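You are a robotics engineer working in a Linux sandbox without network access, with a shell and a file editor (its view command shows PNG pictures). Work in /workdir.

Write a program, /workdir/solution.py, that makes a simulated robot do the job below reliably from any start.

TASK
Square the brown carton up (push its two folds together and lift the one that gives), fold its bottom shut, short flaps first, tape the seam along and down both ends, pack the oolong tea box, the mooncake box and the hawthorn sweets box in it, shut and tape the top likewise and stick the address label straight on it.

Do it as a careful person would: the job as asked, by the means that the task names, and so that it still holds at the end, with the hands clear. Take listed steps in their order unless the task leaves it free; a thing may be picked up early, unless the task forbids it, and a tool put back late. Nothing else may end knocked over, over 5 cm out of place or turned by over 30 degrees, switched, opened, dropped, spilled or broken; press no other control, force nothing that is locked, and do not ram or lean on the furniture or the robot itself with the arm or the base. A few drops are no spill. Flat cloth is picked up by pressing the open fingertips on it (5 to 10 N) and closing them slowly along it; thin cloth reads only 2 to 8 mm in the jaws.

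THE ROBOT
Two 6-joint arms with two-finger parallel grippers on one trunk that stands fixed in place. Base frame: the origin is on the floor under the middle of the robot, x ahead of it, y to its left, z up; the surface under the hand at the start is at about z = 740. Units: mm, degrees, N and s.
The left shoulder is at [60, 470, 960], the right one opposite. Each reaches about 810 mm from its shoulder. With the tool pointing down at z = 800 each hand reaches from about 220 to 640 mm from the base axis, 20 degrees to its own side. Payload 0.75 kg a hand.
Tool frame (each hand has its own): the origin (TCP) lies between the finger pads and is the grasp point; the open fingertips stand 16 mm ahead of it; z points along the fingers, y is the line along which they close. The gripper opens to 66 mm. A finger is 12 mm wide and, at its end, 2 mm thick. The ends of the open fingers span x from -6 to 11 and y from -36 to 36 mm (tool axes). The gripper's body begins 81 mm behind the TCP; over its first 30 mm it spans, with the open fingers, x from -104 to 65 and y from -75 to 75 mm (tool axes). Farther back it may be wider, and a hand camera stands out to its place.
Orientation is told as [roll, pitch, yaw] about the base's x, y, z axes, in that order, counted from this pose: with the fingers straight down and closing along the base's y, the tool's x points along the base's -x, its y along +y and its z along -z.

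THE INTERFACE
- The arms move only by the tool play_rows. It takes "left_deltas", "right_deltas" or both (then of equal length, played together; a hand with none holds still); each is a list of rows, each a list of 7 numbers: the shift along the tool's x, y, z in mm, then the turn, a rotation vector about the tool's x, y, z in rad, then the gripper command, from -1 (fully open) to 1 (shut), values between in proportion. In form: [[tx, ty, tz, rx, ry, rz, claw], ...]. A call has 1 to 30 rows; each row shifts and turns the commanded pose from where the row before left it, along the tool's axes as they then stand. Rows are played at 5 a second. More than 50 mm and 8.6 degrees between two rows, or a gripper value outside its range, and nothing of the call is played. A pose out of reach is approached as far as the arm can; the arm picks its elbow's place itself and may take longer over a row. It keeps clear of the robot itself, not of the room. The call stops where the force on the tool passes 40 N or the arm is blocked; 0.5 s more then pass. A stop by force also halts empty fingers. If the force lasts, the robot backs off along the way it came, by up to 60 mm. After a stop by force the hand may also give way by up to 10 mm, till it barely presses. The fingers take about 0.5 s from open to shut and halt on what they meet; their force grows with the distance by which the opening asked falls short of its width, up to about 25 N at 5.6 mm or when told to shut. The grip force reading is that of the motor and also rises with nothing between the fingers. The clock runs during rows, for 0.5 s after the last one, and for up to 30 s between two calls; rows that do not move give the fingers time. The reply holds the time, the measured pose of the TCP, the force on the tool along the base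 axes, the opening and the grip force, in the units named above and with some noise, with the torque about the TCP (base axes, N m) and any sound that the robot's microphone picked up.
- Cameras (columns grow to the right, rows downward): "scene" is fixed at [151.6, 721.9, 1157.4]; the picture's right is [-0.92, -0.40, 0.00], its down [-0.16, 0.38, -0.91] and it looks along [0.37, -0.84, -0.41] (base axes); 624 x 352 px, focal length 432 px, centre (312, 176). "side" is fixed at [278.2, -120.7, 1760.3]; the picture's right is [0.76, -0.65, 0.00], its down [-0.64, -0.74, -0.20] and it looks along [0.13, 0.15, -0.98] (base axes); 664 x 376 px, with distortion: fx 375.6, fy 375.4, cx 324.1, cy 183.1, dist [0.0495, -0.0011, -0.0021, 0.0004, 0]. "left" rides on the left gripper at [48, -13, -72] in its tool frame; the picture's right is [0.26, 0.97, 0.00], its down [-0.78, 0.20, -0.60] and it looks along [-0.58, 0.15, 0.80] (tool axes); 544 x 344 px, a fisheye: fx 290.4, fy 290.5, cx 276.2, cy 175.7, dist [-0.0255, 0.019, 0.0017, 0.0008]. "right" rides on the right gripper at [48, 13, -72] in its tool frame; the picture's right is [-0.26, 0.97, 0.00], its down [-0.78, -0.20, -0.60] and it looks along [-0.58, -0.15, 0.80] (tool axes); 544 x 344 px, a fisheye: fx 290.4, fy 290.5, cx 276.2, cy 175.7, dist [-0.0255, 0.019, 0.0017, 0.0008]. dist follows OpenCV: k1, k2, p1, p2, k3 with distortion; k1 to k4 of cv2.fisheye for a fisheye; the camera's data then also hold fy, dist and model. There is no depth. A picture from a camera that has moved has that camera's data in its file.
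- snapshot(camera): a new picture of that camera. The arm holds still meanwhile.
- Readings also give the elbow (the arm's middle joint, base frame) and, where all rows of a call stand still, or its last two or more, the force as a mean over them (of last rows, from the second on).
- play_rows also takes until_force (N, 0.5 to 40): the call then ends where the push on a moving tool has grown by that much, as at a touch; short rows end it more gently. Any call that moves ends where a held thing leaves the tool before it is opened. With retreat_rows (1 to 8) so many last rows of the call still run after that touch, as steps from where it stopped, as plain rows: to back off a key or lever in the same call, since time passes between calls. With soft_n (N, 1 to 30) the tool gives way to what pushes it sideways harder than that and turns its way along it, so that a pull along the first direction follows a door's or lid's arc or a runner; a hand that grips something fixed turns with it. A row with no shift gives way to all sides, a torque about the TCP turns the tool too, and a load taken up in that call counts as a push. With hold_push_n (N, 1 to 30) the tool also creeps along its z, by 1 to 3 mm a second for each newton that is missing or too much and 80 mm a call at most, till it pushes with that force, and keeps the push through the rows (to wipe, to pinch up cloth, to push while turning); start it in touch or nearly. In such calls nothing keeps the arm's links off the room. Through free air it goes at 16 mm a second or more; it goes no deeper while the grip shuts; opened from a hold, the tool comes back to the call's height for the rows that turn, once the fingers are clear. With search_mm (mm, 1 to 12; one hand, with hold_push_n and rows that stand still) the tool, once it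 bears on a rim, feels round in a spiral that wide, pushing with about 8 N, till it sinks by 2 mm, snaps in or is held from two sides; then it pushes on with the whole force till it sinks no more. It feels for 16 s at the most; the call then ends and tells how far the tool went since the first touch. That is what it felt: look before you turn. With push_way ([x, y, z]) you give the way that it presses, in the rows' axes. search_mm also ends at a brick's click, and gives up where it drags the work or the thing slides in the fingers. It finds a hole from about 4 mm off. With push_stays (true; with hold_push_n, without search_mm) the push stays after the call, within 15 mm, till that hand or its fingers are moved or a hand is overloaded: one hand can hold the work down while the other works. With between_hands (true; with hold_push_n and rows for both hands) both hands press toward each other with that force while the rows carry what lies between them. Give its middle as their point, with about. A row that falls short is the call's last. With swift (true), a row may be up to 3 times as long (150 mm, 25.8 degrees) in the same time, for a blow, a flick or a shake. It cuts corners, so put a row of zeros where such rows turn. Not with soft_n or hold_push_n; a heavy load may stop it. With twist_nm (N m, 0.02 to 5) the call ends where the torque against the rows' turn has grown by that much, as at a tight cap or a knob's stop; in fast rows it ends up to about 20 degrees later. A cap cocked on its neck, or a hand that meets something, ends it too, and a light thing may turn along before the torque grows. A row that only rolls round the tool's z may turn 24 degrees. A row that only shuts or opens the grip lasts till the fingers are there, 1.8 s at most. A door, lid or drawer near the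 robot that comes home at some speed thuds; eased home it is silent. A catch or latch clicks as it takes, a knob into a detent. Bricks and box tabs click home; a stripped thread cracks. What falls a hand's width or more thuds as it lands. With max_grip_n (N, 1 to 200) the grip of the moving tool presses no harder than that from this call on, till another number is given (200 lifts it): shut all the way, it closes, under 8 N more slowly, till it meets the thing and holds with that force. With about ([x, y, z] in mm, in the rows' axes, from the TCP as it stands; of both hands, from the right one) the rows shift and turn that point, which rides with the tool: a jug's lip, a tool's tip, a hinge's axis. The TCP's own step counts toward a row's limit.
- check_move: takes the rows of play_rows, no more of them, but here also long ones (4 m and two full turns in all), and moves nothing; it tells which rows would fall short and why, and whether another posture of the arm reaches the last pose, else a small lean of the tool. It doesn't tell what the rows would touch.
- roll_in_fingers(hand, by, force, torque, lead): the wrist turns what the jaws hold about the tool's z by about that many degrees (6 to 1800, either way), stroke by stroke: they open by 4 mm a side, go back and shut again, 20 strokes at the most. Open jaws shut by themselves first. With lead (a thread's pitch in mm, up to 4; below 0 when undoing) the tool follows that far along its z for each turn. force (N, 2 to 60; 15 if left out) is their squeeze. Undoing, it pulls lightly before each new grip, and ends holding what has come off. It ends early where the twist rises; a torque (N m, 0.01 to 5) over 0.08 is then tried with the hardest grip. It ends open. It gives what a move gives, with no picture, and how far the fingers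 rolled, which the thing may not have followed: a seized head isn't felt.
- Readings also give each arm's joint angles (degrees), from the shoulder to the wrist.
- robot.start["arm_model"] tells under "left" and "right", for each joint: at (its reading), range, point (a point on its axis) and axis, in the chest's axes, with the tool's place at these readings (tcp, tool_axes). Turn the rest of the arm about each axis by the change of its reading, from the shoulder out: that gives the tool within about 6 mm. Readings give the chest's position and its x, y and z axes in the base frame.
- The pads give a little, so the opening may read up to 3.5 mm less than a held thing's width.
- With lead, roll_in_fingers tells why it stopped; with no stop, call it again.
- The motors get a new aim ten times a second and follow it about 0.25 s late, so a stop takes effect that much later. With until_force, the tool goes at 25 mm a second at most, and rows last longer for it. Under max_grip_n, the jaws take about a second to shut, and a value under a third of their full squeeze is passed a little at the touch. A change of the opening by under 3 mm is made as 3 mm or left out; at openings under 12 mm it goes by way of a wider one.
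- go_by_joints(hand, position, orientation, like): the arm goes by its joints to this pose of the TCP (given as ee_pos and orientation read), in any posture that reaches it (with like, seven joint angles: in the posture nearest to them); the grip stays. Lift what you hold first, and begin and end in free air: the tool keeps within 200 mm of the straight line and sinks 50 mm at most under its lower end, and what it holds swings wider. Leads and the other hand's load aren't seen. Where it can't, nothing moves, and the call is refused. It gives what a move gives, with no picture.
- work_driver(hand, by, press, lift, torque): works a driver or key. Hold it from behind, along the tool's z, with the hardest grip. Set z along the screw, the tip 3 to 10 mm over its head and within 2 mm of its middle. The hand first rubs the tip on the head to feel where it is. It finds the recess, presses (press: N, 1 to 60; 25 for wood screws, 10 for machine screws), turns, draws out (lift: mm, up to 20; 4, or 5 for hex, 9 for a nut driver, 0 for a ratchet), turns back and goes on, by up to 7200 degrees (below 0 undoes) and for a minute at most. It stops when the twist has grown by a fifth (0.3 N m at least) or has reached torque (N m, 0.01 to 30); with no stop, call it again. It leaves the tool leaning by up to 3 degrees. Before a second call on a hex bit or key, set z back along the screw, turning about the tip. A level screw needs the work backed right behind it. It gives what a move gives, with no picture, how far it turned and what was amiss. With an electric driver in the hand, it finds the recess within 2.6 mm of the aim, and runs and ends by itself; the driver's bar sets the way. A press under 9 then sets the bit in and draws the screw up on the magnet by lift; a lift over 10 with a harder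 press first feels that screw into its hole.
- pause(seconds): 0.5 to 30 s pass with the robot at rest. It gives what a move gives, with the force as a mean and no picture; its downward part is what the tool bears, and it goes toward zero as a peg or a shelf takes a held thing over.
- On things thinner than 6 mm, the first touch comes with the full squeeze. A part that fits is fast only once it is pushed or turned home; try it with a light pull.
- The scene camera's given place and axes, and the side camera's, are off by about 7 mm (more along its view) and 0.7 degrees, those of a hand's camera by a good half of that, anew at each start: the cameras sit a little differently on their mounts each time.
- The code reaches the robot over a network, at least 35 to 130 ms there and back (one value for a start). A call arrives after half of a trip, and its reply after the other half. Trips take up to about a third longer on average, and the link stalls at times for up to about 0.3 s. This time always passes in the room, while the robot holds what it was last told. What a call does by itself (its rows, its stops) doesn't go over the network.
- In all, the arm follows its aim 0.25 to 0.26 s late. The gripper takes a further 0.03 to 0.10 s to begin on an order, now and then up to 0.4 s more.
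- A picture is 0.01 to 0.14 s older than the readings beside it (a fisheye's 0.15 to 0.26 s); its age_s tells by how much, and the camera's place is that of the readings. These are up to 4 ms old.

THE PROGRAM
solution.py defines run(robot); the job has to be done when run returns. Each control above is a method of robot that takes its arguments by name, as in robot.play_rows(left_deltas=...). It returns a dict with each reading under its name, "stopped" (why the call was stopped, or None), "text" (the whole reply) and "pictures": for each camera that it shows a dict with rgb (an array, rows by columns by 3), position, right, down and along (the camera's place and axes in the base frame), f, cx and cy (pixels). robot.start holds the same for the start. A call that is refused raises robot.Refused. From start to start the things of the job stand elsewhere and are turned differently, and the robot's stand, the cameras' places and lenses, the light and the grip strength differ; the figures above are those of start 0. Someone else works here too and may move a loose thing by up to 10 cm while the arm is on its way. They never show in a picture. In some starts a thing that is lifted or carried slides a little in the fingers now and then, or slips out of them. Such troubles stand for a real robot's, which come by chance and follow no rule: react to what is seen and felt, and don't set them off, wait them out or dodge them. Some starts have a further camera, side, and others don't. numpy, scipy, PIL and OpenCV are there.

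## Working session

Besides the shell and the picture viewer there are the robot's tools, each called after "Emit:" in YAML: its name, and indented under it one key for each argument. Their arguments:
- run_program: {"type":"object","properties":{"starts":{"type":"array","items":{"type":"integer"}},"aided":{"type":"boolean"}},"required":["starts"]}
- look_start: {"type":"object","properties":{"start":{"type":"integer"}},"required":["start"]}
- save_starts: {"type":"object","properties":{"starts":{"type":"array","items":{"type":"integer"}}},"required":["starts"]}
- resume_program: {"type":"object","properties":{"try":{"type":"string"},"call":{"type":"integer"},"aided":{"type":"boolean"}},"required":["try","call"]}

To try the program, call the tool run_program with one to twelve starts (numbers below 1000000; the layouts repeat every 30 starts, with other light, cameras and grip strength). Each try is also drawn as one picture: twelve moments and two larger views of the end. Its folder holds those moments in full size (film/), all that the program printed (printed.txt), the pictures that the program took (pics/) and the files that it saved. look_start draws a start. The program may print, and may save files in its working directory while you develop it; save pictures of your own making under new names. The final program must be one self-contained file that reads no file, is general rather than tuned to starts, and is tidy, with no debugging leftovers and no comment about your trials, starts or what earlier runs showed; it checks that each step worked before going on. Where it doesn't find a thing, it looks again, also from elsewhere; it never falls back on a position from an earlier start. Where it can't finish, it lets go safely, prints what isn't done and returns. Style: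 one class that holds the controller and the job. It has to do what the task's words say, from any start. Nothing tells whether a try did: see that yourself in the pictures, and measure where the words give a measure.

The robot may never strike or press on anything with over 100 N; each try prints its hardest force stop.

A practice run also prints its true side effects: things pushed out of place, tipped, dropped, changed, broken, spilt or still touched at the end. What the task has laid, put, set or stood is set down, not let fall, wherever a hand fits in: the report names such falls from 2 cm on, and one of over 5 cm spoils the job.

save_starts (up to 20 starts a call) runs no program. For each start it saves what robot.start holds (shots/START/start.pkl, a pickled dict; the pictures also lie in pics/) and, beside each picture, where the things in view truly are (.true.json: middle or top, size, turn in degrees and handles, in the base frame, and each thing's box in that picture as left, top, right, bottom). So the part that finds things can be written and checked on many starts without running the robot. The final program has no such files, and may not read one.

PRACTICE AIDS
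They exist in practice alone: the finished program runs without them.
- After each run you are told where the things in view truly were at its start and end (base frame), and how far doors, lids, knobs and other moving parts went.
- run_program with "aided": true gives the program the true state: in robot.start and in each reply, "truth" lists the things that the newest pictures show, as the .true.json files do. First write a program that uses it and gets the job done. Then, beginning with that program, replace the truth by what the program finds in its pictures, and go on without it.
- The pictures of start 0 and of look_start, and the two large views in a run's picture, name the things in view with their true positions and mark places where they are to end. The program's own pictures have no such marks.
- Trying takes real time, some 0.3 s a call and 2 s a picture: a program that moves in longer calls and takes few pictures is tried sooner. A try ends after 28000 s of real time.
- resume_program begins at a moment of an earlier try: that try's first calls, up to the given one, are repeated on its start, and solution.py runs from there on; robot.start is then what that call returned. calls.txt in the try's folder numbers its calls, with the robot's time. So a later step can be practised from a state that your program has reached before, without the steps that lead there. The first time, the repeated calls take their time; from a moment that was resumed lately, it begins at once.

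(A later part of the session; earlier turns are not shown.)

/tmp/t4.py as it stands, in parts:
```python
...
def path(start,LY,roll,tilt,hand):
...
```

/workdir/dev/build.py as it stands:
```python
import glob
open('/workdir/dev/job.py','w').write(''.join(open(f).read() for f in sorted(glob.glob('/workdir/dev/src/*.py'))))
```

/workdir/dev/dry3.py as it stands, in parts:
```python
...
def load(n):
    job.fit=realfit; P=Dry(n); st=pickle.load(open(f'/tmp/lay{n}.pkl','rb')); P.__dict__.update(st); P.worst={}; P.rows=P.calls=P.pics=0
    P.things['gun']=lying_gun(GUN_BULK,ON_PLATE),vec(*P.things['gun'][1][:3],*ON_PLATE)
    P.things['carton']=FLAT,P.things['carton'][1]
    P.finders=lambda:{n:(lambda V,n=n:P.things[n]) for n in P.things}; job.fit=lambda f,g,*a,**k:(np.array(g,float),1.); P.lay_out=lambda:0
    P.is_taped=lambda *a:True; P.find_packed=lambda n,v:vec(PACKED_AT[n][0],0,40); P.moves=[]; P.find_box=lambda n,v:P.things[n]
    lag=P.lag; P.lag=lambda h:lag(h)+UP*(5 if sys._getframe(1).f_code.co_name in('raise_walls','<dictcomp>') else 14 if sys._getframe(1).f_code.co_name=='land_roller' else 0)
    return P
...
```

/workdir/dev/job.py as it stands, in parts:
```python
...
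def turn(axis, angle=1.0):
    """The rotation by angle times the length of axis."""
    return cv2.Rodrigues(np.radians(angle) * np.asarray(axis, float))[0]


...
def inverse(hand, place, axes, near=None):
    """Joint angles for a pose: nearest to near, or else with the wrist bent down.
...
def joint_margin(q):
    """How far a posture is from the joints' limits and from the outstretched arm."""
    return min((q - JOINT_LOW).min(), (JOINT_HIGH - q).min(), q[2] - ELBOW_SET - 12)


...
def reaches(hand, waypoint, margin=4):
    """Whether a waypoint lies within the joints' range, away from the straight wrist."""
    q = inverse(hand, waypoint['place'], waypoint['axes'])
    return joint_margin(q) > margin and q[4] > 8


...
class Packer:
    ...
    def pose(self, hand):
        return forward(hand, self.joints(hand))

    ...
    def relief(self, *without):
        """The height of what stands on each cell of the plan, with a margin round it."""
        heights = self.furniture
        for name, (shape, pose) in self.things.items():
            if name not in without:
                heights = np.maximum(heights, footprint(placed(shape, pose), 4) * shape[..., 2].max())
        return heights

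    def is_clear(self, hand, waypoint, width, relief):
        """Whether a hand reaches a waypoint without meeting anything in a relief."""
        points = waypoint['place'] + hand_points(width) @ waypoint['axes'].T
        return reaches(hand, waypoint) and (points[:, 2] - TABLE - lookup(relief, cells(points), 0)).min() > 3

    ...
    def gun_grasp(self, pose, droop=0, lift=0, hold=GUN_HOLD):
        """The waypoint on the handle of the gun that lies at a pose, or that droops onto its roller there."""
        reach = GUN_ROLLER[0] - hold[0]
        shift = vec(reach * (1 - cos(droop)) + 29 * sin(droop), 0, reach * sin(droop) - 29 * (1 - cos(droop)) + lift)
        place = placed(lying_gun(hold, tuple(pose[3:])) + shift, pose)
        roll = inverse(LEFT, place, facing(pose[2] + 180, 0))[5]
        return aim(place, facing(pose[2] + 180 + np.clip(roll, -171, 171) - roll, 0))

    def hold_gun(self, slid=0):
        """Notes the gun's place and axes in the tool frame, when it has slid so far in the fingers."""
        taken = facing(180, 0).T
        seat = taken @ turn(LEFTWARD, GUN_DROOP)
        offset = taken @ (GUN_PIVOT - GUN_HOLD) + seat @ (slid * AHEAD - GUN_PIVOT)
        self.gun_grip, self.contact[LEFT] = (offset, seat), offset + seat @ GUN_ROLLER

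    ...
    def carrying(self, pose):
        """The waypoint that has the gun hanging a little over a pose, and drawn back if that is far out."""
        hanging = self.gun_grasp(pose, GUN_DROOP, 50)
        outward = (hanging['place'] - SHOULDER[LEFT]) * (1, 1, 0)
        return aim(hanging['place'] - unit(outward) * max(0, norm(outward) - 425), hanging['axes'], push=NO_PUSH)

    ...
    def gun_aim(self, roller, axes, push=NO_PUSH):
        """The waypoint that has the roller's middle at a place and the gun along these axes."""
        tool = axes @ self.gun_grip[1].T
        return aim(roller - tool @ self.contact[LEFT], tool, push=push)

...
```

```bash
cd /workdir; cat dev/wrap.py dev/dry3.py dev/d.sh dev/s.sh dev/p.sh
```

```text
"""dev wrapper: state saving for resume, truth, pictures"""
import sys,os,pickle,glob,time,traceback; sys.path.insert(0,'/workdir/dev')
import job; from job import *
np.set_printoptions(precision=1,suppress=True,linewidth=170)
class Spy:
    def __init__(s,robot): s.r=robot; s.start=robot.start; s.Refused=robot.Refused; s.n=0; s.truth={}; s.last=robot.start; s.note(robot.start)
    def note(s,r):
        for t in r.get('truth',[]): s.truth[t['name']]=t
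        if 'left_ee_pos' in r: s.last=r
    def __getattr__(s,k):
        def call(**kw):
            r=getattr(s.r,k)(**kw); s.n+=1; s.note(r)
            if k!='snapshot':
                odd=[l[:200] for l in r['text'].split('\n') if l and not l.startswith(('left_','right_','clock','chest','left joints','right joints','stops so far'))]
                if odd: print('   !!#%d'%s.n,odd)
            return r
        return call
def key(r): return np.r_[r['clock']*8,np.array(r['left_ee_pos'])+r['right_ee_pos'],r['left_joint angles']]
def begin(robot,n='*',cls=Packer):
    spy=Spy(robot); P=cls(spy); P.done=0
    if robot.start['clock']>0:
        fs=sorted(glob.glob('/workdir/dev/st2/*_%s.key'%n),key=os.path.getmtime,reverse=True)
        f=min(fs,key=lambda f:np.abs(np.loadtxt(f)-key(robot.start)).sum().round()); st=pickle.load(open(f[:-4]+'.pkl','rb'))
        spy.n,spy.truth=st.pop('_n'),st.pop('_truth'); P.__dict__.update(st); P.reading=robot.start
        if n!='*': [P.stay(h) for h in HANDS]
        if 'gun' in P.things and len(P.things['gun'][1])==3: P.things['gun']=P.things['gun'][0],vec(*P.things['gun'][1],*ON_PLATE); P.gun_home=None
        if 'carton' in P.things and len(P.things['carton'][1])==3: P.things['carton']=FLAT,P.things['carton'][1]
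    return P
def mark(P,tag=''):
    if getattr(P,'dry',False): return
    P.wait(.5); os.makedirs('/workdir/dev/st2',exist_ok=True); f='/workdir/dev/st2/%d_%d'%(time.time()*100,P.robot.n)
    st={k:v for k,v in P.__dict__.items() if k not in('robot',) and not callable(v)}; st['reading']={k:v for k,v in P.reading.items() if k not in('pictures',)}
    pickle.dump(dict(st,_n=P.robot.n,_truth=P.robot.truth),open(f+'.pkl','wb')); np.savetxt(f+'.key',key(P.reading))
    print('== call %d t=%.0f %s'%(P.robot.n,P.reading['clock'],tag))
def show(P,tag='',hs=HANDS):
    f=lambda v:' '.join('%.0f'%x for x in v)
    print('  #%d'%P.robot.n,tag,' || '.join('%s %s lag %s F %s w %.1f'%(h[0],f(P.pose(h)[0]),f(P.lag(h)),f(P.reading.get(h+'_mean force',P.reading[h+'_wrist_force'])),P.width(h)) for h in hs))
def ang(P):
    if not P.robot.truth: return
    T=P.robot.truth; c=T.get('brown carton',{})
    print('      T',c.get('centre'),c.get('yaw'),c.get('tilt'),' '.join(''.join(w[0] if w!='back' else 'k' for w in n.split()[2:] if w!='flap')+'=%d'%t['now'] for n,t in sorted(T.items()) if 'now' in t))
def tell(P,*keys):
    for n,t in P.robot.truth.items():
        if any(k in n for k in keys) and 'goal' not in n: print('      T',n.replace('brown carton ',''),t.get('centre',t.get('top')),*[f'{k}={t[k]}' for k in('yaw','tilt','now','foot_top_z') if k in t])
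def trueflat(P):
    from pnp import truepose
    v=truepose(P.robot.truth); return vec(*(v[:2]+70*heading(v[2])[:2]),v[2])
def draw(views,shape,colours=None,name=None,cols=4,w=460):
    ims=[]
    for v in views:
        im=cv2.resize(v['rgb'][...,::-1],None,fx=2,fy=2)
        for s in (shape if isinstance(shape,list) else [shape]):
            for u in outline(v,s)[1]: cv2.circle(im,tuple(np.int32((u+.25)*2*16)),24,(255,0,255),-1,cv2.LINE_AA,4)
        ims.append(cv2.resize(im,(w,w*344//544),interpolation=cv2.INTER_AREA))
    ims+=[ims[0]*0]*(-len(ims)%cols); cv2.imwrite(name,np.vstack([np.hstack(ims[i:i+cols]) for i in range(0,len(ims),cols)]))
PAL=np.array([(150,200,150),(60,100,150),(0,140,255),(0,255,255),(0,0,255),(0,130,0),(128,128,128),(0,0,0),(255,255,255)],np.uint8)
def crops(views,shape,name,size=220,cols=6,classes=True,pad=20):
    ims=[]
    for v in views:
        px=project(v,shape.reshape(-1,3)); c=(px.max(0)+px.min(0))/2; r=np.ptp(px,axis=0).max()/2+pad
        if not(0<c[0]<v['rgb'].shape[1] and 0<c[1]<v['rgb'].shape[0]): continue
        k=size/(2*r); M=np.array([[k,0,size/2-k*c[0]],[0,k,size/2-k*c[1]]])
        for src in (v['rgb'][...,::-1],PAL[v['colour']])[:1+classes]:
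            im=cv2.warpAffine(src,M,(size,size))
            for u in outline(v,shape)[1]: cv2.circle(im,tuple(np.int32((M@np.r_[u,1])*16)),20,(255,0,255),-1,cv2.LINE_AA,4)
            ims.append(im)
    ims+=[ims[0]*0]*(-len(ims)%cols); cv2.imwrite(name,np.vstack([np.hstack(ims[i:i+cols]) for i in range(0,len(ims),cols)]))
def trace(P,moves=True,fits=True):
    """prints after each move and fit"""
    real=job.fit; mv=P.move
    def f(*a,**k):
        r=real(*a,**k)
        if len(r[0])<10: print('    fit',sys._getframe(1).f_code.co_qualname.split('.')[1],r[0],'%.2f'%r[1])
        else: print('    calib %.2f'%r[1])
        return r
    if fits: job.fit=f
    def m(paths,*a,**k):
        r=mv(paths,*a,**k); fr=sys._getframe(1)
        while fr.f_code.co_name in('go','settle','bear','travel','m','split'): name=fr.f_code.co_name; fr=fr.f_back
        if P.verbose and (P.verbose is True or fr.f_code.co_name in P.verbose): show(P,'%s:%d'%(fr.f_code.co_name[:12],fr.f_lineno),list(paths)); P.extra()
        return r
    P.move=m; P.verbose=moves; P.extra=lambda:ang(P)
    lk=P.look
    def look(*c):
        V=lk(*c); P.__dict__.setdefault('_n_looks',0); pickle.dump([{k:v for k,v in w.items() if k not in('light',)} for w in V],open('views%03d.pkl'%P.robot.n,'wb')); return V
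    P.look=look
def loadviews(f):
    V=pickle.load(open(f,'rb'))
    for v in V: sort_colours(v,None)
    return V
def steps(P,*S):
    for name,f in S:
        if name=='lay': P.lay_out(); P.lay_out=lambda:0; mark(P,name); continue
        try: f()
        except Exception as e: print('FAIL',name,repr(e),[x.lineno for x in traceback.extract_tb(sys.exc_info()[2])][1:]); return False
        mark(P,name); ang(P)
    return True
_ang=ang
def ang(P):
    T=P.robot.truth; c=T.get('brown carton')
    if c: print('      T %d %d %d y%d t%d'%(*c['centre'],c['yaw'],c.get('tilt',0)),' '.join(''.join(w[0] if w!='back' else 'k' for w in n.split()[2:] if w!='flap')+'=%d'%t['now'] for n,t in sorted(T.items()) if 'now' in t and abs(t['now'])>2 and not n.endswith(('back wall','right wall'))))
def gun(P):
    t=P.robot.truth.get('red tape gun')
    if t: print('      T gun %d %d %d y%d t%d'%(*t['centre'],t['yaw'],t.get('tilt',0)),end='')
    if P.gun_grip is not None:
        p,Q=P.pose(LEFT); m=p+Q@P.gun_grip[0]; r=p+Q@(P.gun_grip[0]+P.gun_grip[1]@GUN_ROLLER); c=P.things['carton'][1]
        print(' model-true',(m-t['centre']).round(),'roller',((r-placed(UP*(P.level+ON_BOTTOM),c))@turn(UP,c[2])).round(),end='')
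    print()
def gun(P):
    t=P.robot.truth.get('red tape gun'); c=P.robot.truth.get('brown carton')
    if not t: return
    s='      T gun '
    if P.gun_grip is not None and c:
        p,Q=P.pose(LEFT); m=p+Q@P.gun_grip[0]; G=Q@P.gun_grip[1]
        h=vec(*t['handles'][0])-t['centre']; hm=G@vec(-93.7,-19,0); Gt=turn(np.cross(unit(hm),unit(h)),57.3)@G
        R=turn(UP,P.things['carton'][1][2]); a=P.things['carton'][1][2]; a=a+wrap(c['yaw']-a,180); Rt=turn(UP,a)
        side=np.sign((vec(*c['centre'])-placed(0*UP,P.things['carton'][1]))@R[:,1]); mid=vec(*c['centre'])-71.5*side*Rt[:,1]+UP*54
        s+='true-model %s rot %s roller %s true %s'%(((t['centre']-m)@G).round(),(turn_of(G.T@Gt))[1:].round(),P.roller().round(),((t['centre']+Gt@GUN_ROLLER-mid)@Rt).round())
    else: s+='%d %d %d y%d t%d'%(*t['centre'],t['yaw'],t.get('tilt',0))
    print(s)
def strip(views,pose,level,name,extra=()):
    """the seam unrolled, one row a view"""
    u,a=np.meshgrid(np.arange(-205,205,.4),np.arange(60,-60,-.8))
    pts=placed(np.dstack([np.clip(u,-103,103),a,level+ON_BOTTOM-np.maximum(0,np.abs(u)-103)]),pose); rows=[]
    for v in views:
        px=project(v,pts).astype(np.float32); im=cv2.remap(v['rgb'][...,::-1],px[...,0],px[...,1],cv2.INTER_CUBIC)
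        e=(v['eye']-placed(0*UP,pose))@heading(pose[2]); im[(np.abs(u)>103)&(e*np.sign(u)<110)]=0
        for x in(-153,-103,103,153): cv2.line(im,(int((x+205)/.4),0),(int((x+205)/.4),15),(255,0,255))
        cv2.putText(im,v['camera'],(5,30),0,.5,(255,255,255)); rows.append(im)
    cv2.imwrite(name,np.vstack(rows))
def fine(P,names,per=1,pics=False):
    """plays the waypoints of these methods one by one, with prints"""
    mv=P.move; P._shots=[]
    def split(paths,speed=BRISK,rest=0,**k):
        a=(speed,); k['rest']=rest
        stack=[f.name for f in traceback.extract_stack()]
        if not set(stack)&set(names) or set(stack)&{'travel','insist'}: return mv(paths,*a,**k)
        n=len(next(iter(paths.values())))
        for i in range(0,n,per):
            r=mv({h:w[i:i+per] for h,w in paths.items()},*a,**(k if i+per>=n else {**k,'rest':0})); show(P,'',list(paths)); ang(P)
            if pics: P._shots.append([P.robot.snapshot(camera=c)['pictures'][c]['rgb'] for c in pics])
            if not r: return False
        return True
    P.move=split
def sheet(P,name,w=320,cols=4):
    ims=[cv2.resize(im[...,::-1],(w,w*9//16),interpolation=cv2.INTER_AREA) for s in P._shots for im in s]
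    ims+=[ims[0]*0]*(-len(ims)%cols); cv2.imwrite(name,np.vstack([np.hstack(ims[i:i+cols]) for i in range(0,len(ims),cols)]))
def roller(P):
    """true and believed roller in the carton's frame (from the top's middle)"""
    P.robot.snapshot(camera='scene'); t=P.robot.truth.get('red tape gun'); c=P.robot.truth.get('brown carton')
    if not t or P.gun_grip is None: return
    p,Q=P.pose(LEFT); G=Q@P.gun_grip[1]; pose=P.things['carton'][1]
    h=vec(*t['handles'][0])-t['centre']; hm=G@vec(-93.7,-19,0); Gt=turn(np.cross(unit(hm),unit(h)),57.3)@G
    a=pose[2]+wrap(c['yaw']-pose[2],180); Rt=turn(UP,a); side=np.sign((vec(*c['centre'])-placed(0*UP,pose))@Rt[:,1]); mid=vec(*c['centre'])-71.5*side*Rt[:,1]; mid[2]=TABLE+P.level+ON_BOTTOM-(3 if P.level==ON_BOTTOM else 0)
    x=Rt.T@Gt[:,0]; xm=Rt.T@G[:,0]
    print('      T roller',((t['centre']+Gt@GUN_ROLLER-mid)@Rt).round(),'model',((p+Q@P.contact[LEFT]-mid)@Rt).round(),'lean %.0f/%.0f side %.0f'%(np.degrees(np.arctan2(-x[0],-x[2])),np.degrees(np.arctan2(-xm[0],-xm[2])),np.degrees(np.arcsin(x[1]))),'carton',((mid-placed(0*UP,pose))@Rt)[:2].round(),'top',c['centre'][2]-740)
def seat(P):
    """true minus model of the gun, in the gun's axes"""
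    t=P.robot.truth.get('red tape gun')
    if not t or P.gun_grip is None: return
    p,Q=P.pose(LEFT); m=p+Q@P.gun_grip[0]; G=Q@P.gun_grip[1]
    h=vec(*t['handles'][0])-t['centre']; hm=G@vec(-93.7,-19,0); Gt=turn(np.cross(unit(hm),unit(h)),57.3)@G
    print('      T seat',((t['centre']+Gt@GUN_PIVOT-m-G@GUN_PIVOT)@G).round(),turn_of(G.T@Gt)[1:].round())
class Quit(BaseException): pass
def whole(P,upto=99,moves=False,patience=1):
    """the whole job from the marked step on, with marks and prints"""
    trace(P,moves,True); S=P.steps(); lay=P.lay_out
    P.lay_out=lambda:(lay(),mark(P,'laid'))
    if P.robot.truth:
        mv=P.move
        def m(paths,*a,**k):
            r=mv(paths,*a,**k); fr=sys._getframe(1)
            if fr.f_back.f_code.co_name in('tape_runs','land_roller','tape_far_end','tape_near_end') and LEFT in paths and any(np.any(w.get('push',0)) for w in paths[LEFT][-1:]): print('  #%d w %.1f a %d'%(P.robot.n,P.width(LEFT),P.tape_aside)); roller(P)
            return r
        P.move=m
    def wrap_action(name,f):
        def g():
            try: return f()
            except Exception as e:
                print('FAIL #%d'%P.robot.n,name,repr(e)[:200],[(x.name,x.lineno) for x in traceback.extract_tb(sys.exc_info()[2]) if x.filename.endswith('job.py')][-4:]); show(P); ang(P); raise
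        return g
    def wrap_check(name,f):
        def g():
            r=wrap_action('check '+name,f)()
            if not r:
                print('NOT YET #%d'%P.robot.n,name); ang(P)
                if P.attempt>=patience: raise Quit
            return r
        return g
    try:
        while P.done<min(upto,len(S)):
            name,a,c=S[P.done]
            if not P.achieve(name,wrap_action(name,a),wrap_check(name,c)): print('GAVE UP',name); P.withdraw(); break
            P.done+=1; mark(P,name); ang(P)
            if 'tape' in name: tell(P,'gun')
            if 'pack' in name: tell(P,name[9:])
            if 'label' in name: tell(P,'label')
    except Quit: print('GAVE UP early')
    except Exception: print('CRASH',traceback.format_exc()[-900:])
    print('\n'*3000)
def true_gun(t,G):
    """true axes of the gun from centre, handle, yaw and tilt, near G"""
    h=vec(*t['handles'][0])-t['centre']
    def res(v):
        R=G@turn(v); x=R[:,0]
        return np.r_[(R@vec(-93.7,-19,0)-h)/.45,(np.degrees(np.arccos(R[2,2]))-t.get('tilt',0))/.3,wrap(bearing(x)-t['yaw'])*norm(x[:2])/(.3*norm(x[:2])+.05),v/15]
    return G@turn(least_squares(res,np.zeros(3)).x)
def roller_of(t,c,pq,grip,pose,level):
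    p,Q=pq; G=Q@grip[1]; Gt=true_gun(t,G)
    a=pose[2]+wrap(c['yaw']-pose[2],180); Rt=turn(UP,a); side=np.sign((vec(*c['centre'])-placed(0*UP,pose))@Rt[:,1]); mid=vec(*c['centre'])-71.5*side*Rt[:,1]; mid[2]=TABLE+level+ON_BOTTOM-(3 if level==ON_BOTTOM else 0)
    f=lambda v:'[%s]'%' '.join('%.0f'%x for x in v)
    off=(mid-placed(0*UP,pose))@Rt
    return 'roller %s believed %s rot %s carton %s'%(f((t['centre']+Gt@GUN_ROLLER-mid)@Rt),f((p+Q@grip[0]+G@GUN_ROLLER-placed(UP*(level+ON_BOTTOM),pose))@turn(UP,pose[2])),f(turn_of(G.T@Gt)),f([*off[:2],a-pose[2]]))
def roller(P):
    P.robot.snapshot(camera='scene'); t=P.robot.truth.get('red tape gun'); c=P.robot.truth.get('brown carton')
    if t and P.gun_grip is not None: print('      T',roller_of(t,c,P.pose(LEFT),P.gun_grip,P.things['carton'][1],P.level))
def st(P,tag=''):
    """true seat against the nominal one"""
    t=P.robot.truth.get('red tape gun'); p,Q=P.pose(LEFT); seat_=facing(180,0).T@turn(LEFTWARD,GUN_DROOP); off=facing(180,0).T@(GUN_PIVOT-GUN_HOLD)-seat_@GUN_PIVOT; G=Q@seat_; Gt=true_gun(t,G)
    print(tag,'#%d w%.1f g%.1f'%(P.robot.n,P.width(LEFT),P.reading['left_gripper_force']),'pivot',((t['centre']+Gt@GUN_PIVOT-(p+Q@off)-G@GUN_PIVOT)@G).round(),'rot',turn_of(G.T@Gt).round(1))
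def picviews(folder,first,last):
    """views from a try's pics, with the cameras as told"""
    import json; V=[]
    for f in sorted(glob.glob(folder+'/pics/*.png')):
        n,cam=os.path.basename(f)[:-4].split('_')
        if first<=int(n)<=last:
            v=json.load(open(f[:-4]+'.json')); v.update(rgb=cv2.imread(f)[...,::-1].copy(),camera=cam,eye=vec(*v['position']),axes=np.column_stack([v['right'],v['down'],v['along']])); sort_colours(v,None); V.append(v)
    return V
"""dry run of the later steps"""
import sys; sys.path.insert(0,'/workdir/dev')
from dry2 import *
def load(n):
    job.fit=realfit; P=Dry(n); st=pickle.load(open(f'/tmp/lay{n}.pkl','rb')); P.__dict__.update(st); P.worst={}; P.rows=P.calls=P.pics=0
    P.things['gun']=lying_gun(GUN_BULK,ON_PLATE),vec(*P.things['gun'][1][:3],*ON_PLATE)
    P.things['carton']=FLAT,P.things['carton'][1]
    P.finders=lambda:{n:(lambda V,n=n:P.things[n]) for n in P.things}; job.fit=lambda f,g,*a,**k:(np.array(g,float),1.); P.lay_out=lambda:0
    P.is_taped=lambda *a:True; P.find_packed=lambda n,v:vec(PACKED_AT[n][0],0,40); P.moves=[]; P.find_box=lambda n,v:P.things[n]
    lag=P.lag; P.lag=lambda h:lag(h)+UP*(5 if sys._getframe(1).f_code.co_name in('raise_walls','<dictcomp>') else 14 if sys._getframe(1).f_code.co_name=='land_roller' else 0)
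    return P
if __name__=='__main__':
  for n in map(int,sys.argv[2:] or range(30)):
    P=load(n)
    for name,f,c in P.steps()[1:int(sys.argv[1])]:
        try: f(); c()
        except RuntimeError as e: print('FAIL',n,name,e,[x.lineno for x in traceback.extract_tb(sys.exc_info()[2])][1:-2]); break
        if len(sys.argv)==3 or any(v[0]<{'arms':20,'joint':3,'q6':7,'room':8}[k] for k,v in P.worst.items()): report(P,'%d %s'%(n,name[:12]))
        P.worst={}
#!/bin/bash
# filtered dry run
cd /workdir; n=$1; shift
(python3 dev/dry3.py $n ${@:-$(seq 0 14)} > /tmp/d1.txt 2>&1 & [ -z "$1" ] && python3 dev/dry3.py $n $(seq 15 29) > /tmp/d2.txt 2>&1 || : > /tmp/d2.txt; wait)
cat /tmp/d1.txt /tmp/d2.txt | sed -E 's/arms [0-9]+ <tape_seam[^>]*>//; s/room -4[0-9] <release[^>]*>//; s/t=[0-9]+ calls [0-9]+ pics [0-9]+//; s/array//g' | grep -E "<|FAIL|Error|File" | cut -c1-220
#!/bin/bash
# summary of the last N runs: s.sh N
for d in $(ls -d /workdir/runs/* | tail -${1:-1}); do echo "--- $(basename $d)"; grep -E "^(FAIL|NOT YET|GAVE|CRASH|While|Not done|== call|  File|[A-Za-z]+Error)|!!" $d/printed.txt | grep -v "\['heard: [rip, snap]*'\]" | sed -E 's/== call ([0-9]+) t=([0-9]+) (.*)/[\1 \3]/; s/ the / /g; s/  +/ /g' | cut -c1-${2:-230} | awk '/^\[/{printf "%s ",$0; n=1; next}{if(n)print ""; n=0; print}END{print ""}'; done
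#!/bin/bash
# compact print of the last run: p.sh [first [last]]
f=$(ls -d /workdir/runs/* | tail -1)/printed.txt; [ -n "$RUN" ] && f=$(ls -d /workdir/runs/$RUN /workdir/runs/$RUN* 2>/dev/null | head -1)/printed.txt
python3 - "$f" "${1:-0}" "${2:-9999}" <<'P'
import sys,re
L=open(sys.argv[1]).read().replace('\n      T ','  T ').split('\n'); n=0; last=[]
for l in L:
    m=re.search(r'(?:#|== call )(\d+)',l)
    if m: n=int(m.group(1))
    if '  T ' in l:
        a,*ts=l.split('  T '); l=' T '.join([a]+[t for t in ts if t not in last]); last=ts
    if l.strip() and int(sys.argv[2])<=n<=int(sys.argv[3]): print(re.sub(r'  +',' ',l.replace('-0 ','0 '))[:260])
P
```

```bash
cd /workdir; cat dev/dry2.py | head -80; cat dev/dry.py | head -80; cat dev/ed.py; ls /tmp/lay*.pkl | wc -l
```

```text
"""kinematic dry run of the real program on saved start pictures: python3 dev/dry2.py first_step last_step starts..."""
import sys,pickle,copy; sys.path.insert(0,'/workdir/dev')
from wrap import *
def arm(h,q,w=40):
    e,wr,_,_,Q=links(h,q); p=wr+200*Q[:,2]; t=np.linspace(0,1,9)[:,None]
    P=hand_points(w); P=np.concatenate([P,corners((-22,0,22),(-75,-56,56,75),(-81,-96,-112)),corners((-65,-92,-120),(-30,0,30),(-110,-130,-150))]); mid=np.concatenate([corners((0,),(-50,0,50),(-97,)),corners((-92,),(0,),(-130,)),corners((0,),(0,),(-30,-60,-130,-170,-210))])
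    X=np.concatenate([p+P@Q.T,p+mid@Q.T,e+(wr-e)*t,SHOULDER[h]+(e-SHOULDER[h])*t]); return X,np.r_[np.zeros(len(P)),22,22,22,28,15,25,35,35,38,np.full(18,38)]
class Dry(Packer):
    dry=True
    def __init__(s,n):
        st=pickle.load(open(f'/workdir/shots/{n}/start.pkl','rb')); s.rows=0; s.calls=0; s.pics=0; s.worst={}; s.n=n
        class R:
            start=st; Refused=KeyError; n=0; truth={}
            def snapshot(r,camera): return dict(pictures=st['pictures'])
            def play_rows(r,**k):
                s.calls+=1; rows=next(v for a,v in k.items() if 'deltas' in a); s.rows+=len(rows)+3
                for a,v in k.items():
                    if 'deltas' in a:
                        v=np.array(v); assert norm(v[:,:3]).max()<50 and np.degrees(norm(v[:,3:6]).max())<8.6,(norm(v[:,:3]).max(),np.degrees(norm(v[:,3:6]).max()))
                s.check(); return dict(st,stopped=None,text='heard: rip snap')
            def go_by_joints(r,**k):
                h=k['hand']; s.track[h]=[dict(s.goal[h],**aim(*forward(h,q)),q=q) for q in np.linspace(s.goal[h]['q'],np.delete(k['like'],2)*JOINT_SENSE[h],12)]; w=s.worst.get('q6',(99,'','')); s.check(); s.worst['q6']=w
                s.calls+=1; s.rows+=10; return dict(st,stopped=None,text='')
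            def pause(r,seconds): s.rows+=5*seconds; return dict(st,stopped=None,text='')
        s.ready=False; s.track={h:[] for h in HANDS}; super().__init__(R()); s.V=Packer.look(s,*HANDS,*s.fixed_cameras); s.ready=True; s.step=''
    def joints(s,h): return s.goal[h]['q'] if s.ready else super().joints(h)
    def row_to(s,h,g): s.track[h].append(g); return super().row_to(h,g)
    def note(s,k,v,info=''):
        if v<s.worst.get(k,(1e9,))[0]: s.worst[k]=(v,s.step,info)
    def check(s):
        fn=['%s:%d'%(f.name,f.lineno) for f in traceback.extract_stack() if f.filename.endswith('job.py') and f.name not in('move','go')][-2:]; s.step='.'.join(fn)
        rel=None if s.furniture is None else s.relief('carton',*BOXES,*(['gun'] if 'gun' in s.step or 'tape' in s.step else []),*(['feeder'] if 'label' in s.step else []))
        for i in range(max(map(len,s.track.values()))):
            G={h:s.track[h][i] if s.track[h] else s.goal[h] for h in HANDS}; B={h:arm(h,G[h]['q'],33*(1-G[h]['claw'])) for h in HANDS}
            if getattr(s,'gun_grip',None) is not None:
                p,Q=s.gun_grip; X=np.concatenate([corners(np.linspace(-150,-30,9),(-19,),(0,)),corners((35.5,),(8,),(-20,0,20)).repeat(16,0)+50*np.array([heading(a) for a in np.arange(48)*22.5]),np.array([(x,np.interp(x,(-27,150),(-26,-57)),z) for x in range(-27,151,12) for z in(-25,)]),corners((141,),(-50,),(-20,0,20))])
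                B[LEFT]=(np.vstack([B[LEFT][0],G[LEFT]['place']+(p+X@Q.T)@G[LEFT]['axes'].T]),np.r_[B[LEFT][1],np.full(9,17),np.full(48+15,5),np.full(3,11)])
            D=norm(B[LEFT][0][:,None]-B[RIGHT][0])-B[LEFT][1][:,None]-B[RIGHT][1]; s.note('arms',D.min(),tuple(map(int,np.unravel_index(D.argmin(),D.shape))))
            for h in HANDS:
                if not s.track[h]: continue
                s.note('joint',joint_margin(G[h]['q']),(h[0],G[h]['q'].round())); s.note('q6',abs(G[h]['q'][4]),h[0])
                if rel is not None:
                    X,r=B[h]; H=lookup(rel,cells(X),0); c=np.where((H>0)|(np.arange(len(X))>19),X[:,2]-r-TABLE-H,99); s.note('room',c.min(),(h[0],int(c.argmin()),X[c.argmin()].round()))
        s.track={h:[] for h in HANDS}
    def calibrate(s):
        from pnp import truepose
        from lay import truth
        T=truth(s.n); fl=s.find_flat(s.V); gun=T.get('red tape gun')
        if gun: g=vec(*gun['centre'][:2],gun['yaw'])
        else: g=search([(GUN_HANDLE, share(s.V, 44, (RED,))), (GUN_HUB, share(s.V, 54, (RED,))),(GUN_ROLL, share(s.V, 50, (RED, TAPE, YELLOW)))],range(0,360,6),PLAN[...,1]>200)[0]
        L=T['address label']; s.things={'carton':fl,'gun':(lying_gun(GUN_BULK,ON_PLATE),vec(*g,*ON_PLATE)),'feeder':(np.concatenate([LABEL,FEEDER]),vec(*L['centre'][:2],wrap(L['yaw']+90,180))),**{n:(box_shape(BOXES[n][1]),vec(*T[n]['centre'][:2],T[n]['yaw'])) for n in BOXES}}
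        s.finders=lambda:{n:(lambda V,n=n:s.things[n]) for n in s.things}; s.find_flat=lambda V:s.things['carton']; job.fit=lambda f,g,*a,**k:(np.array(g,float),1.)
        s.adjust=lambda *a:1; super().calibrate(); return s.V
    def look(s,*c): s.pics+=len(c) or 4; return s.V
    def holds(s,*a): return True
    def draw(s,n,*a):
        d=s.drag; T={}; s.drag=lambda t,f:(T.update(t),d(t,f)); super().draw(n,*a); del s.drag; t=list(T.values())[0]; s.things[n][1][:2]+=(t[1]-t[0])[:2]; s.moves.append('draw')
    def slide(s,path): super().slide(path); s.things['carton']=(FLAT,path[-1]); s.paths.append(path)
    def shift_box(s,n,z): b=s.things[n][1]; super().shift_box(n,z); s.moves.append(n[:3])
realfit=job.fit
def picture(P,start):
    im=np.dstack([255-np.minimum(P.furniture,120)*1.5]*3).astype(np.uint8); im[P.table_top]=(200,255,200)
    for T,c in((start,(255,0,0)),(P.things,(0,0,255))):
        for s,p in T.values(): cv2.polylines(im,list(np.int32(cells(placed(s,p)))),True,c)
    for path in P.paths:
        for p in path: cv2.polylines(im,[np.int32(cells(placed(block((-170,170),(-121,121),(0,1))[4],p)))],True,(0,160,160))
    im=im[::-1,::-1][20:,30:-10].copy(); cv2.putText(im,str(P.n),(2,14),0,.5,(0,0,0)); return im
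def report(P,tag):
    print(tag,'t=%d calls %d pics %d'%(P.rows/5,P.calls,P.pics),*['%s %.0f'%(k,v[0])+(' <%s %s>'%v[1:] if v[0]<{'arms':20,'joint':3,'q6':7,'room':8}[k] else '') for k,v in sorted(P.worst.items())]); P.worst={}
if __name__=='__main__':
    ims=[]
    for n in map(int,sys.argv[1:]) if sys.argv[1:] else range(30):
        job.fit=realfit; P=Dry(n); start={}; P.paths=[]; P.moves=[]
        try:
            P.survey(); start=dict(P.things); P.lay_out()
        except RuntimeError as e: print('FAIL',e)
        report(P,'%2d moves %d%s slides %d end %s'%(n,len(P.moves),'D'*P.moves.count('draw'),len(P.paths),P.things['carton'][1].round())); ims.append(picture(P,start))
        P.robot=None; pickle.dump({k:v for k,v in P.__dict__.items() if not callable(v) and k not in('V','robot')},open(f'/tmp/lay{n}.pkl','wb'))
    ims+=[ims[0]*0]*(-len(ims)%6); cv2.imwrite('/workdir/v/m.png',np.vstack([np.hstack(ims[i:i+6]) for i in range(0,len(ims),6)]))
"""kinematic dry run: python3 dev/dry.py START | run_dir call"""
import sys,os,pickle,runpy,json,glob; sys.path.insert(0,'/workdir/dev')
import lib; from lib import *
class Fake:
    Refused=RuntimeError
    def __init__(s,start,st=None):
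        s.start=pickle.load(open(f'/workdir/shots/{start%30}/start.pkl','rb'))
        T={t['name']:t for f in glob.glob(f'/workdir/shots/{start%30}/pics/*.true.json') for t in json.load(open(f))['things']}
        s.start['truth']=list(T.values())
        if st: s.start.update(st['r']); s.start['truth']=[]
        s.r=dict(s.start); s.P={h:(st['cmd'][h] if st else pose(s.r,h)) for h in SH}; s.q={h:readq(s.r,h) for h in SH}
    def out(s):
        for h in SH: s.r[h+'_ee_pos']=list(s.P[h][0]); s.r[h+'_orientation']=list(torpy(s.P[h][1])); s.r[h+'_joint angles']=tolike(s.q[h],h)
        s.r['text']=''; s.r['stopped']=None; return dict(s.r)
    def play_rows(s,**kw):
        for h in SH:
            low=1e9
            for row in kw.get(h+'_deltas',[]):
                p,Q=s.P[h]; s.P[h]=(p+Q@row[:3],Q@Rot.from_rotvec(row[3:6]).as_matrix()); s.q[h]=iknear(h,*s.P[h],s.q[h])
                X=s.P[h][0]+BODY@s.P[h][1].T; low=min(low,X[:,2].min()-740,np.maximum(X[:,0]-SHELF[0],X[:,2]-SHELF[1]).min())
            if low<12: print('   DRY low clearance',h,round(low))
        return s.out()
    def go_by_joints(s,hand,position,orientation,like=None):
        s.P[hand]=(np.array(position),rpy(*orientation)); s.q[hand]=iknear(hand,*s.P[hand],readq({hand+'_joint angles':like},hand) if like else s.q[hand]); return s.out()
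    def pause(s,seconds): return s.out()
    def snapshot(s,camera): return dict(pictures=s.start['pictures'])
box=lambda a,b,c:[[x,y,z] for x in a for y in b for z in c]
BODY=np.array(box((-22,22),(-75,75),(-81,-112))+box((45,65),(-25,25),(-82,-103))+box((-65,-120),(-30,30),(-110,-150))+box((-35,35),(-35,35),(-150,-235)),float)
SHELF=(195,835)
st=None
if len(sys.argv)>2:
    fs=sorted(glob.glob('/workdir/dev/st/*'),key=os.path.getmtime,reverse=True)
    st=next(x for x in (pickle.load(open(f,'rb')) for f in fs) if x['n']==int(sys.argv[2]) and 'r' in x)
lib.Bot.save=lambda s:None; lib.Bot.show=lambda s,*a:None; lib.Bot.ang=lambda s:None; lib.DRY=True
os.chdir('/tmp'); runpy.run_path('/workdir/solution.py')['run'](Fake(int(sys.argv[1]),st)); print('dry ok')
"""usage: from ed import rep; rep('50', old, new)"""
import glob,subprocess
def rep(part,old,new):
    f=glob.glob(f'/workdir/dev/src/{part}*.py')[0]; s=open(f).read(); assert s.count(old)==1,(s.count(old),old[:60]); open(f,'w').write(s.replace(old,new))
def between(part,a,b,new):
    """replaces from the start of a up to (not including) b; b None = end of file"""
    f=glob.glob(f'/workdir/dev/src/{part}*.py')[0]; s=open(f).read(); assert s.count(a)==1,(s.count(a),a[:60]); i=s.index(a); j=len(s) if b is None else s.index(b,i+1); open(f,'w').write(s[:i]+new+s[j:])
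def build(): subprocess.run(['python3','/workdir/dev/build.py'])
30
```

```bash
cd /workdir; grep -v '^$' runs/116_start5/printed.txt | cut -c1-200 | head -30
cat > /tmp/g.py <<'E'
import sys; sys.path.insert(0,'/workdir/dev')
from dry3 import *
for n in range(30):
    P=load(n); pose=P.things['gun'][1]; P.hold_gun(); rel=P.relief('gun')
    ok=[P.is_clear(LEFT,P.gun_grasp(pose,d,l),46,rel) for d,l in ((0,8),(0,130),(GUN_DROOP,0))]
    qs=[inverse(LEFT,*P.gun_grasp(pose,d,l).values()) for d,l in ((0,8),(0,130),(GUN_DROOP,0))]
    w=P.carrying(pose); rol=w['place']+w['axes']@P.contact[LEFT]; G=w['axes']@P.gun_grip[1]
    best=[]
    for lift in (0,40):
      b=-1
      for t in range(0,45,4):
        a=P.gun_aim(rol+UP*lift,G@turn(LEFTWARD,t))
        if reaches(LEFT,a): b=t
        else: break
      best.append(b)
    print(n,pose[:3].round(),ok,[round(joint_margin(q),1) for q in qs],qs[0].round(),'upright by',best)
E
python3 /tmp/g.py
```

```text
upright [ 414.  223. 1175.] cz -0.02 #160 w22.1 g24.9 pivot [ 6. -1.  6.] rot [ 4.3  0.8 -5.5]
ready [ 459.  268. 1077.] cz -0.00 #164 w22.1 g25.5 pivot [ 7. -3.  6.] rot [-0.3  0.3 -5.1]
ready2 [ 532.  349. 1008.] cz 0.00 #167 w22.1 g25.1 pivot [ 6. -3.  6.] rot [ 0.1  0.3 -5.2]
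carry [475. 374. 944.] cz 0.00 #170 w21.8 g24.9 pivot [ 4. -2.  4.] rot [-14.7  -2.1  -4.2]
lost the left hand does not reach [474. 375. 941.]
0 [564. 396. 348.] [np.True_, np.True_, np.True_] [np.float64(4.0), np.float64(4.0), np.float64(4.0)] [ 10.  37.  93.  -0.  50. 171.] upright by [0, 0]
1 [488. 468.   0.] [np.False_, np.False_, np.True_] [np.float64(4.0), np.float64(4.0), np.float64(4.0)] [   3.   27.  114.   -0.   39. -171.] upright by [0, 0]
2 [468. 444.   0.] [np.True_, np.True_, np.False_] [np.float64(4.0), np.float64(4.0), np.float64(4.0)] [   7.   24.  118.   -0.   37. -171.] upright by [-1, -1]
3 [585. 451.  -3.] [np.False_, np.False_, np.False_] [np.float64(4.0), np.float64(4.0), np.float64(4.0)] [   4.   40.   88.   -0.   52. -171.] upright by [-1, -1]
4 [404. 424.  24.] [np.True_, np.True_, np.True_] [np.float64(34.3), np.float64(34.3), np.float64(26.7)] [  15.   19.  128.   -0.   32. -141.] upright by [28, 24]
5 [490. 383.  -4.] [np.True_, np.True_, np.True_] [np.float64(6.1), np.float64(6.1), np.float64(4.3)] [  15.   28.  111.   -0.   41. -169.] upright by [0, 0]
6 [472. 464. 354.] [np.False_, np.False_, np.False_] [np.float64(4.0), np.float64(4.0), np.float64(4.0)] [  3.  24. 118.  -0.  37. 171.] upright by [-1, -1]
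7 [432. 364.  12.] [np.True_, np.True_, np.True_] [np.float64(29.4), np.float64(29.4), np.float64(23.3)] [  22.   24.  120.   -0.   37. -146.] upright by [24, 20]
8 [448. 400.   9.] [np.True_, np.True_, np.True_] [np.float64(19.8), np.float64(19.8), np.float64(15.3)] [  16.   24.  120.   -0.   37. -155.] upright by [20, 16]
9 [468. 460. 354.] [np.False_, np.False_, np.False_] [np.float64(4.0), np.float64(4.0), np.float64(4.0)] [  4.  24. 119.  -0.  37. 171.] upright by [-1, -1]
10 [467. 468.  27.] [np.True_, np.True_, np.True_] [np.float64(28.4), np.float64(28.4), np.float64(22.7)] [   6.   26.  115.   -0.   39. -147.] upright by [20, 20]
11 [544. 434.  10.] [np.True_, np.True_, np.True_] [np.float64(13.2), np.float64(13.2), np.float64(10.5)] [   8.   35.   97.   -0.   48. -162.] upright by [20, 16]
12 [452. 312. 354.] [np.True_, np.True_, np.True_] [np.float64(15.8), np.float64(15.8), np.float64(12.2)] [  27.   27.  113.   -0.   40. -159.] upright by [20, 16]
13 [444. 434.  10.] [np.True_, np.True_, np.True_] [np.float64(15.6), np.float64(15.6), np.float64(11.8)] [  11.   22.  122.   -0.   35. -159.] upright by [20, 16]
14 [560. 360. 348.] [np.False_, np.False_, np.True_] [np.float64(4.0), np.float64(4.0), np.float64(4.0)] [  15.   38.   92.   -0.   51. -171.] upright by [0, 0]
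15 [560. 368.  18.] [np.True_, np.True_, np.True_] [np.float64(29.5), np.float64(29.5), np.float64(24.7)] [  16.   40.   87.   -0.   53. -146.] upright by [20, 20]
16 [437. 385.  15.] [np.True_, np.True_, np.True_] [np.float64(29.2), np.float64(29.2), np.float64(23.1)] [  19.   24.  120.   -0.   37. -146.] upright by [24, 20]
17 [432. 484.   6.] [np.False_, np.False_, np.False_] [np.float64(4.0), np.float64(4.0), np.float64(4.0)] [   2.   20.  127.   -0.   33. -171.] upright by [-1, -1]
18 [544. 424.  18.] [np.False_, np.True_, np.True_] [np.float64(23.2), np.float64(23.2), np.float64(19.1)] [  10.   36.   96.   -0.   49. -152.] upright by [20, 16]
19 [465. 389.  13.] [np.True_, np.True_, np.True_] [np.float64(25.1), np.float64(25.1), np.float64(20.0)] [  17.   26.  114.   -0.   39. -150.] upright by [20, 20]
20 [500. 468. 330.] [np.True_, np.True_, np.True_] [np.float64(26.0), np.float64(26.0), np.float64(20.8)] [ -1.  28. 112.  -0.  41. 149.] upright by [20, 20]
21 [424. 340.   6.] [np.True_, np.True_, np.True_] [np.float64(27.0), np.float64(27.0), np.float64(21.3)] [  26.   23.  120.   -0.   36. -148.] upright by [20, 20]
22 [516. 424.  24.] [np.True_, np.True_, np.True_] [np.float64(30.3), np.float64(30.3), np.float64(25.0)] [  11.   33.  102.   -0.   46. -145.] upright by [20, 20]
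23 [476. 460. 354.] [np.False_, np.False_, np.False_] [np.float64(4.0), np.float64(4.0), np.float64(4.0)] [  4.  25. 117.  -0.  38. 171.] upright by [-1, -1]
24 [532. 432.   6.] [np.True_, np.True_, np.True_] [np.float64(9.3), np.float64(9.3), np.float64(7.1)] [   8.   33.  101.   -0.   46. -166.] upright by [20, 16]
25 [424. 400.  12.] [np.True_, np.True_, np.True_] [np.float64(24.2), np.float64(24.2), np.float64(18.7)] [  17.   21.  124.   -0.   34. -151.] upright by [24, 20]
26 [448. 480.  24.] [np.True_, np.True_, np.True_] [np.float64(23.5), np.float64(23.5), np.float64(18.4)] [   5.   23.  120.   -0.   36. -151.] upright by [20, 20]
27 [494. 434.  10.] [np.True_, np.True_, np.True_] [np.float64(14.3), np.float64(14.3), np.float64(11.1)] [   9.   28.  110.   -0.   41. -161.] upright by [20, 16]
28 [460. 460.  24.] [np.True_, np.True_, np.True_] [np.float64(26.5), np.float64(26.5), np.float64(21.0)] [   8.   25.  117.   -0.   38. -148.] upright by [20, 20]
29 [424. 420.  14.] [np.True_, np.True_, np.True_] [np.float64(23.1), np.float64(23.1), np.float64(17.8)] [  14.   21.  125.   -0.   34. -152.] upright by [24, 20]
```

```bash
cd /workdir; grep -n "GUN_HOLD" -r dev/src_105 | head -5; ls runs/116_start5 runs/116_start5/pics | tail -30
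```

```text
dev/src_105/20_things.py:30:GUN_HOLD, GUN_PIVOT, HANDLE_WIDTH = vec(-50, -19, -7), vec(-46, -19, -13), 23
dev/src_105/60_tape.py:5:        reach = GUN_ROLLER[0] - GUN_HOLD[0]
dev/src_105/60_tape.py:7:        place = placed(GUN_MIDDLE + GUN_HOLD + shift, pose)
dev/src_105/60_tape.py:15:        return taken @ (GUN_PIVOT - GUN_HOLD) + seat @ (values[:3] - GUN_PIVOT), seat
runs/116_start5:
calls.txt
film
film.png
pics
printed.txt
solution.py

runs/116_start5/pics:
279_left.json
279_left.png
280_scene.json
280_scene.png
283_left.json
283_left.png
284_scene.json
284_scene.png
286_left.json
286_left.png
287_scene.json
287_scene.png
289_left.json
289_left.png
290_scene.json
290_scene.png
```

```bash
cd /workdir; python3 -c "
import cv2,numpy as np
a=[cv2.imread('runs/116_start5/pics/%s_left.png'%n) for n in (279,289)]
cv2.imwrite('v/m.png',np.hstack([cv2.resize(x[60:344,100:460],None,fx=2,fy=2,interpolation=cv2.INTER_CUBIC) for x in a]))"
```

```text
(no output)
```

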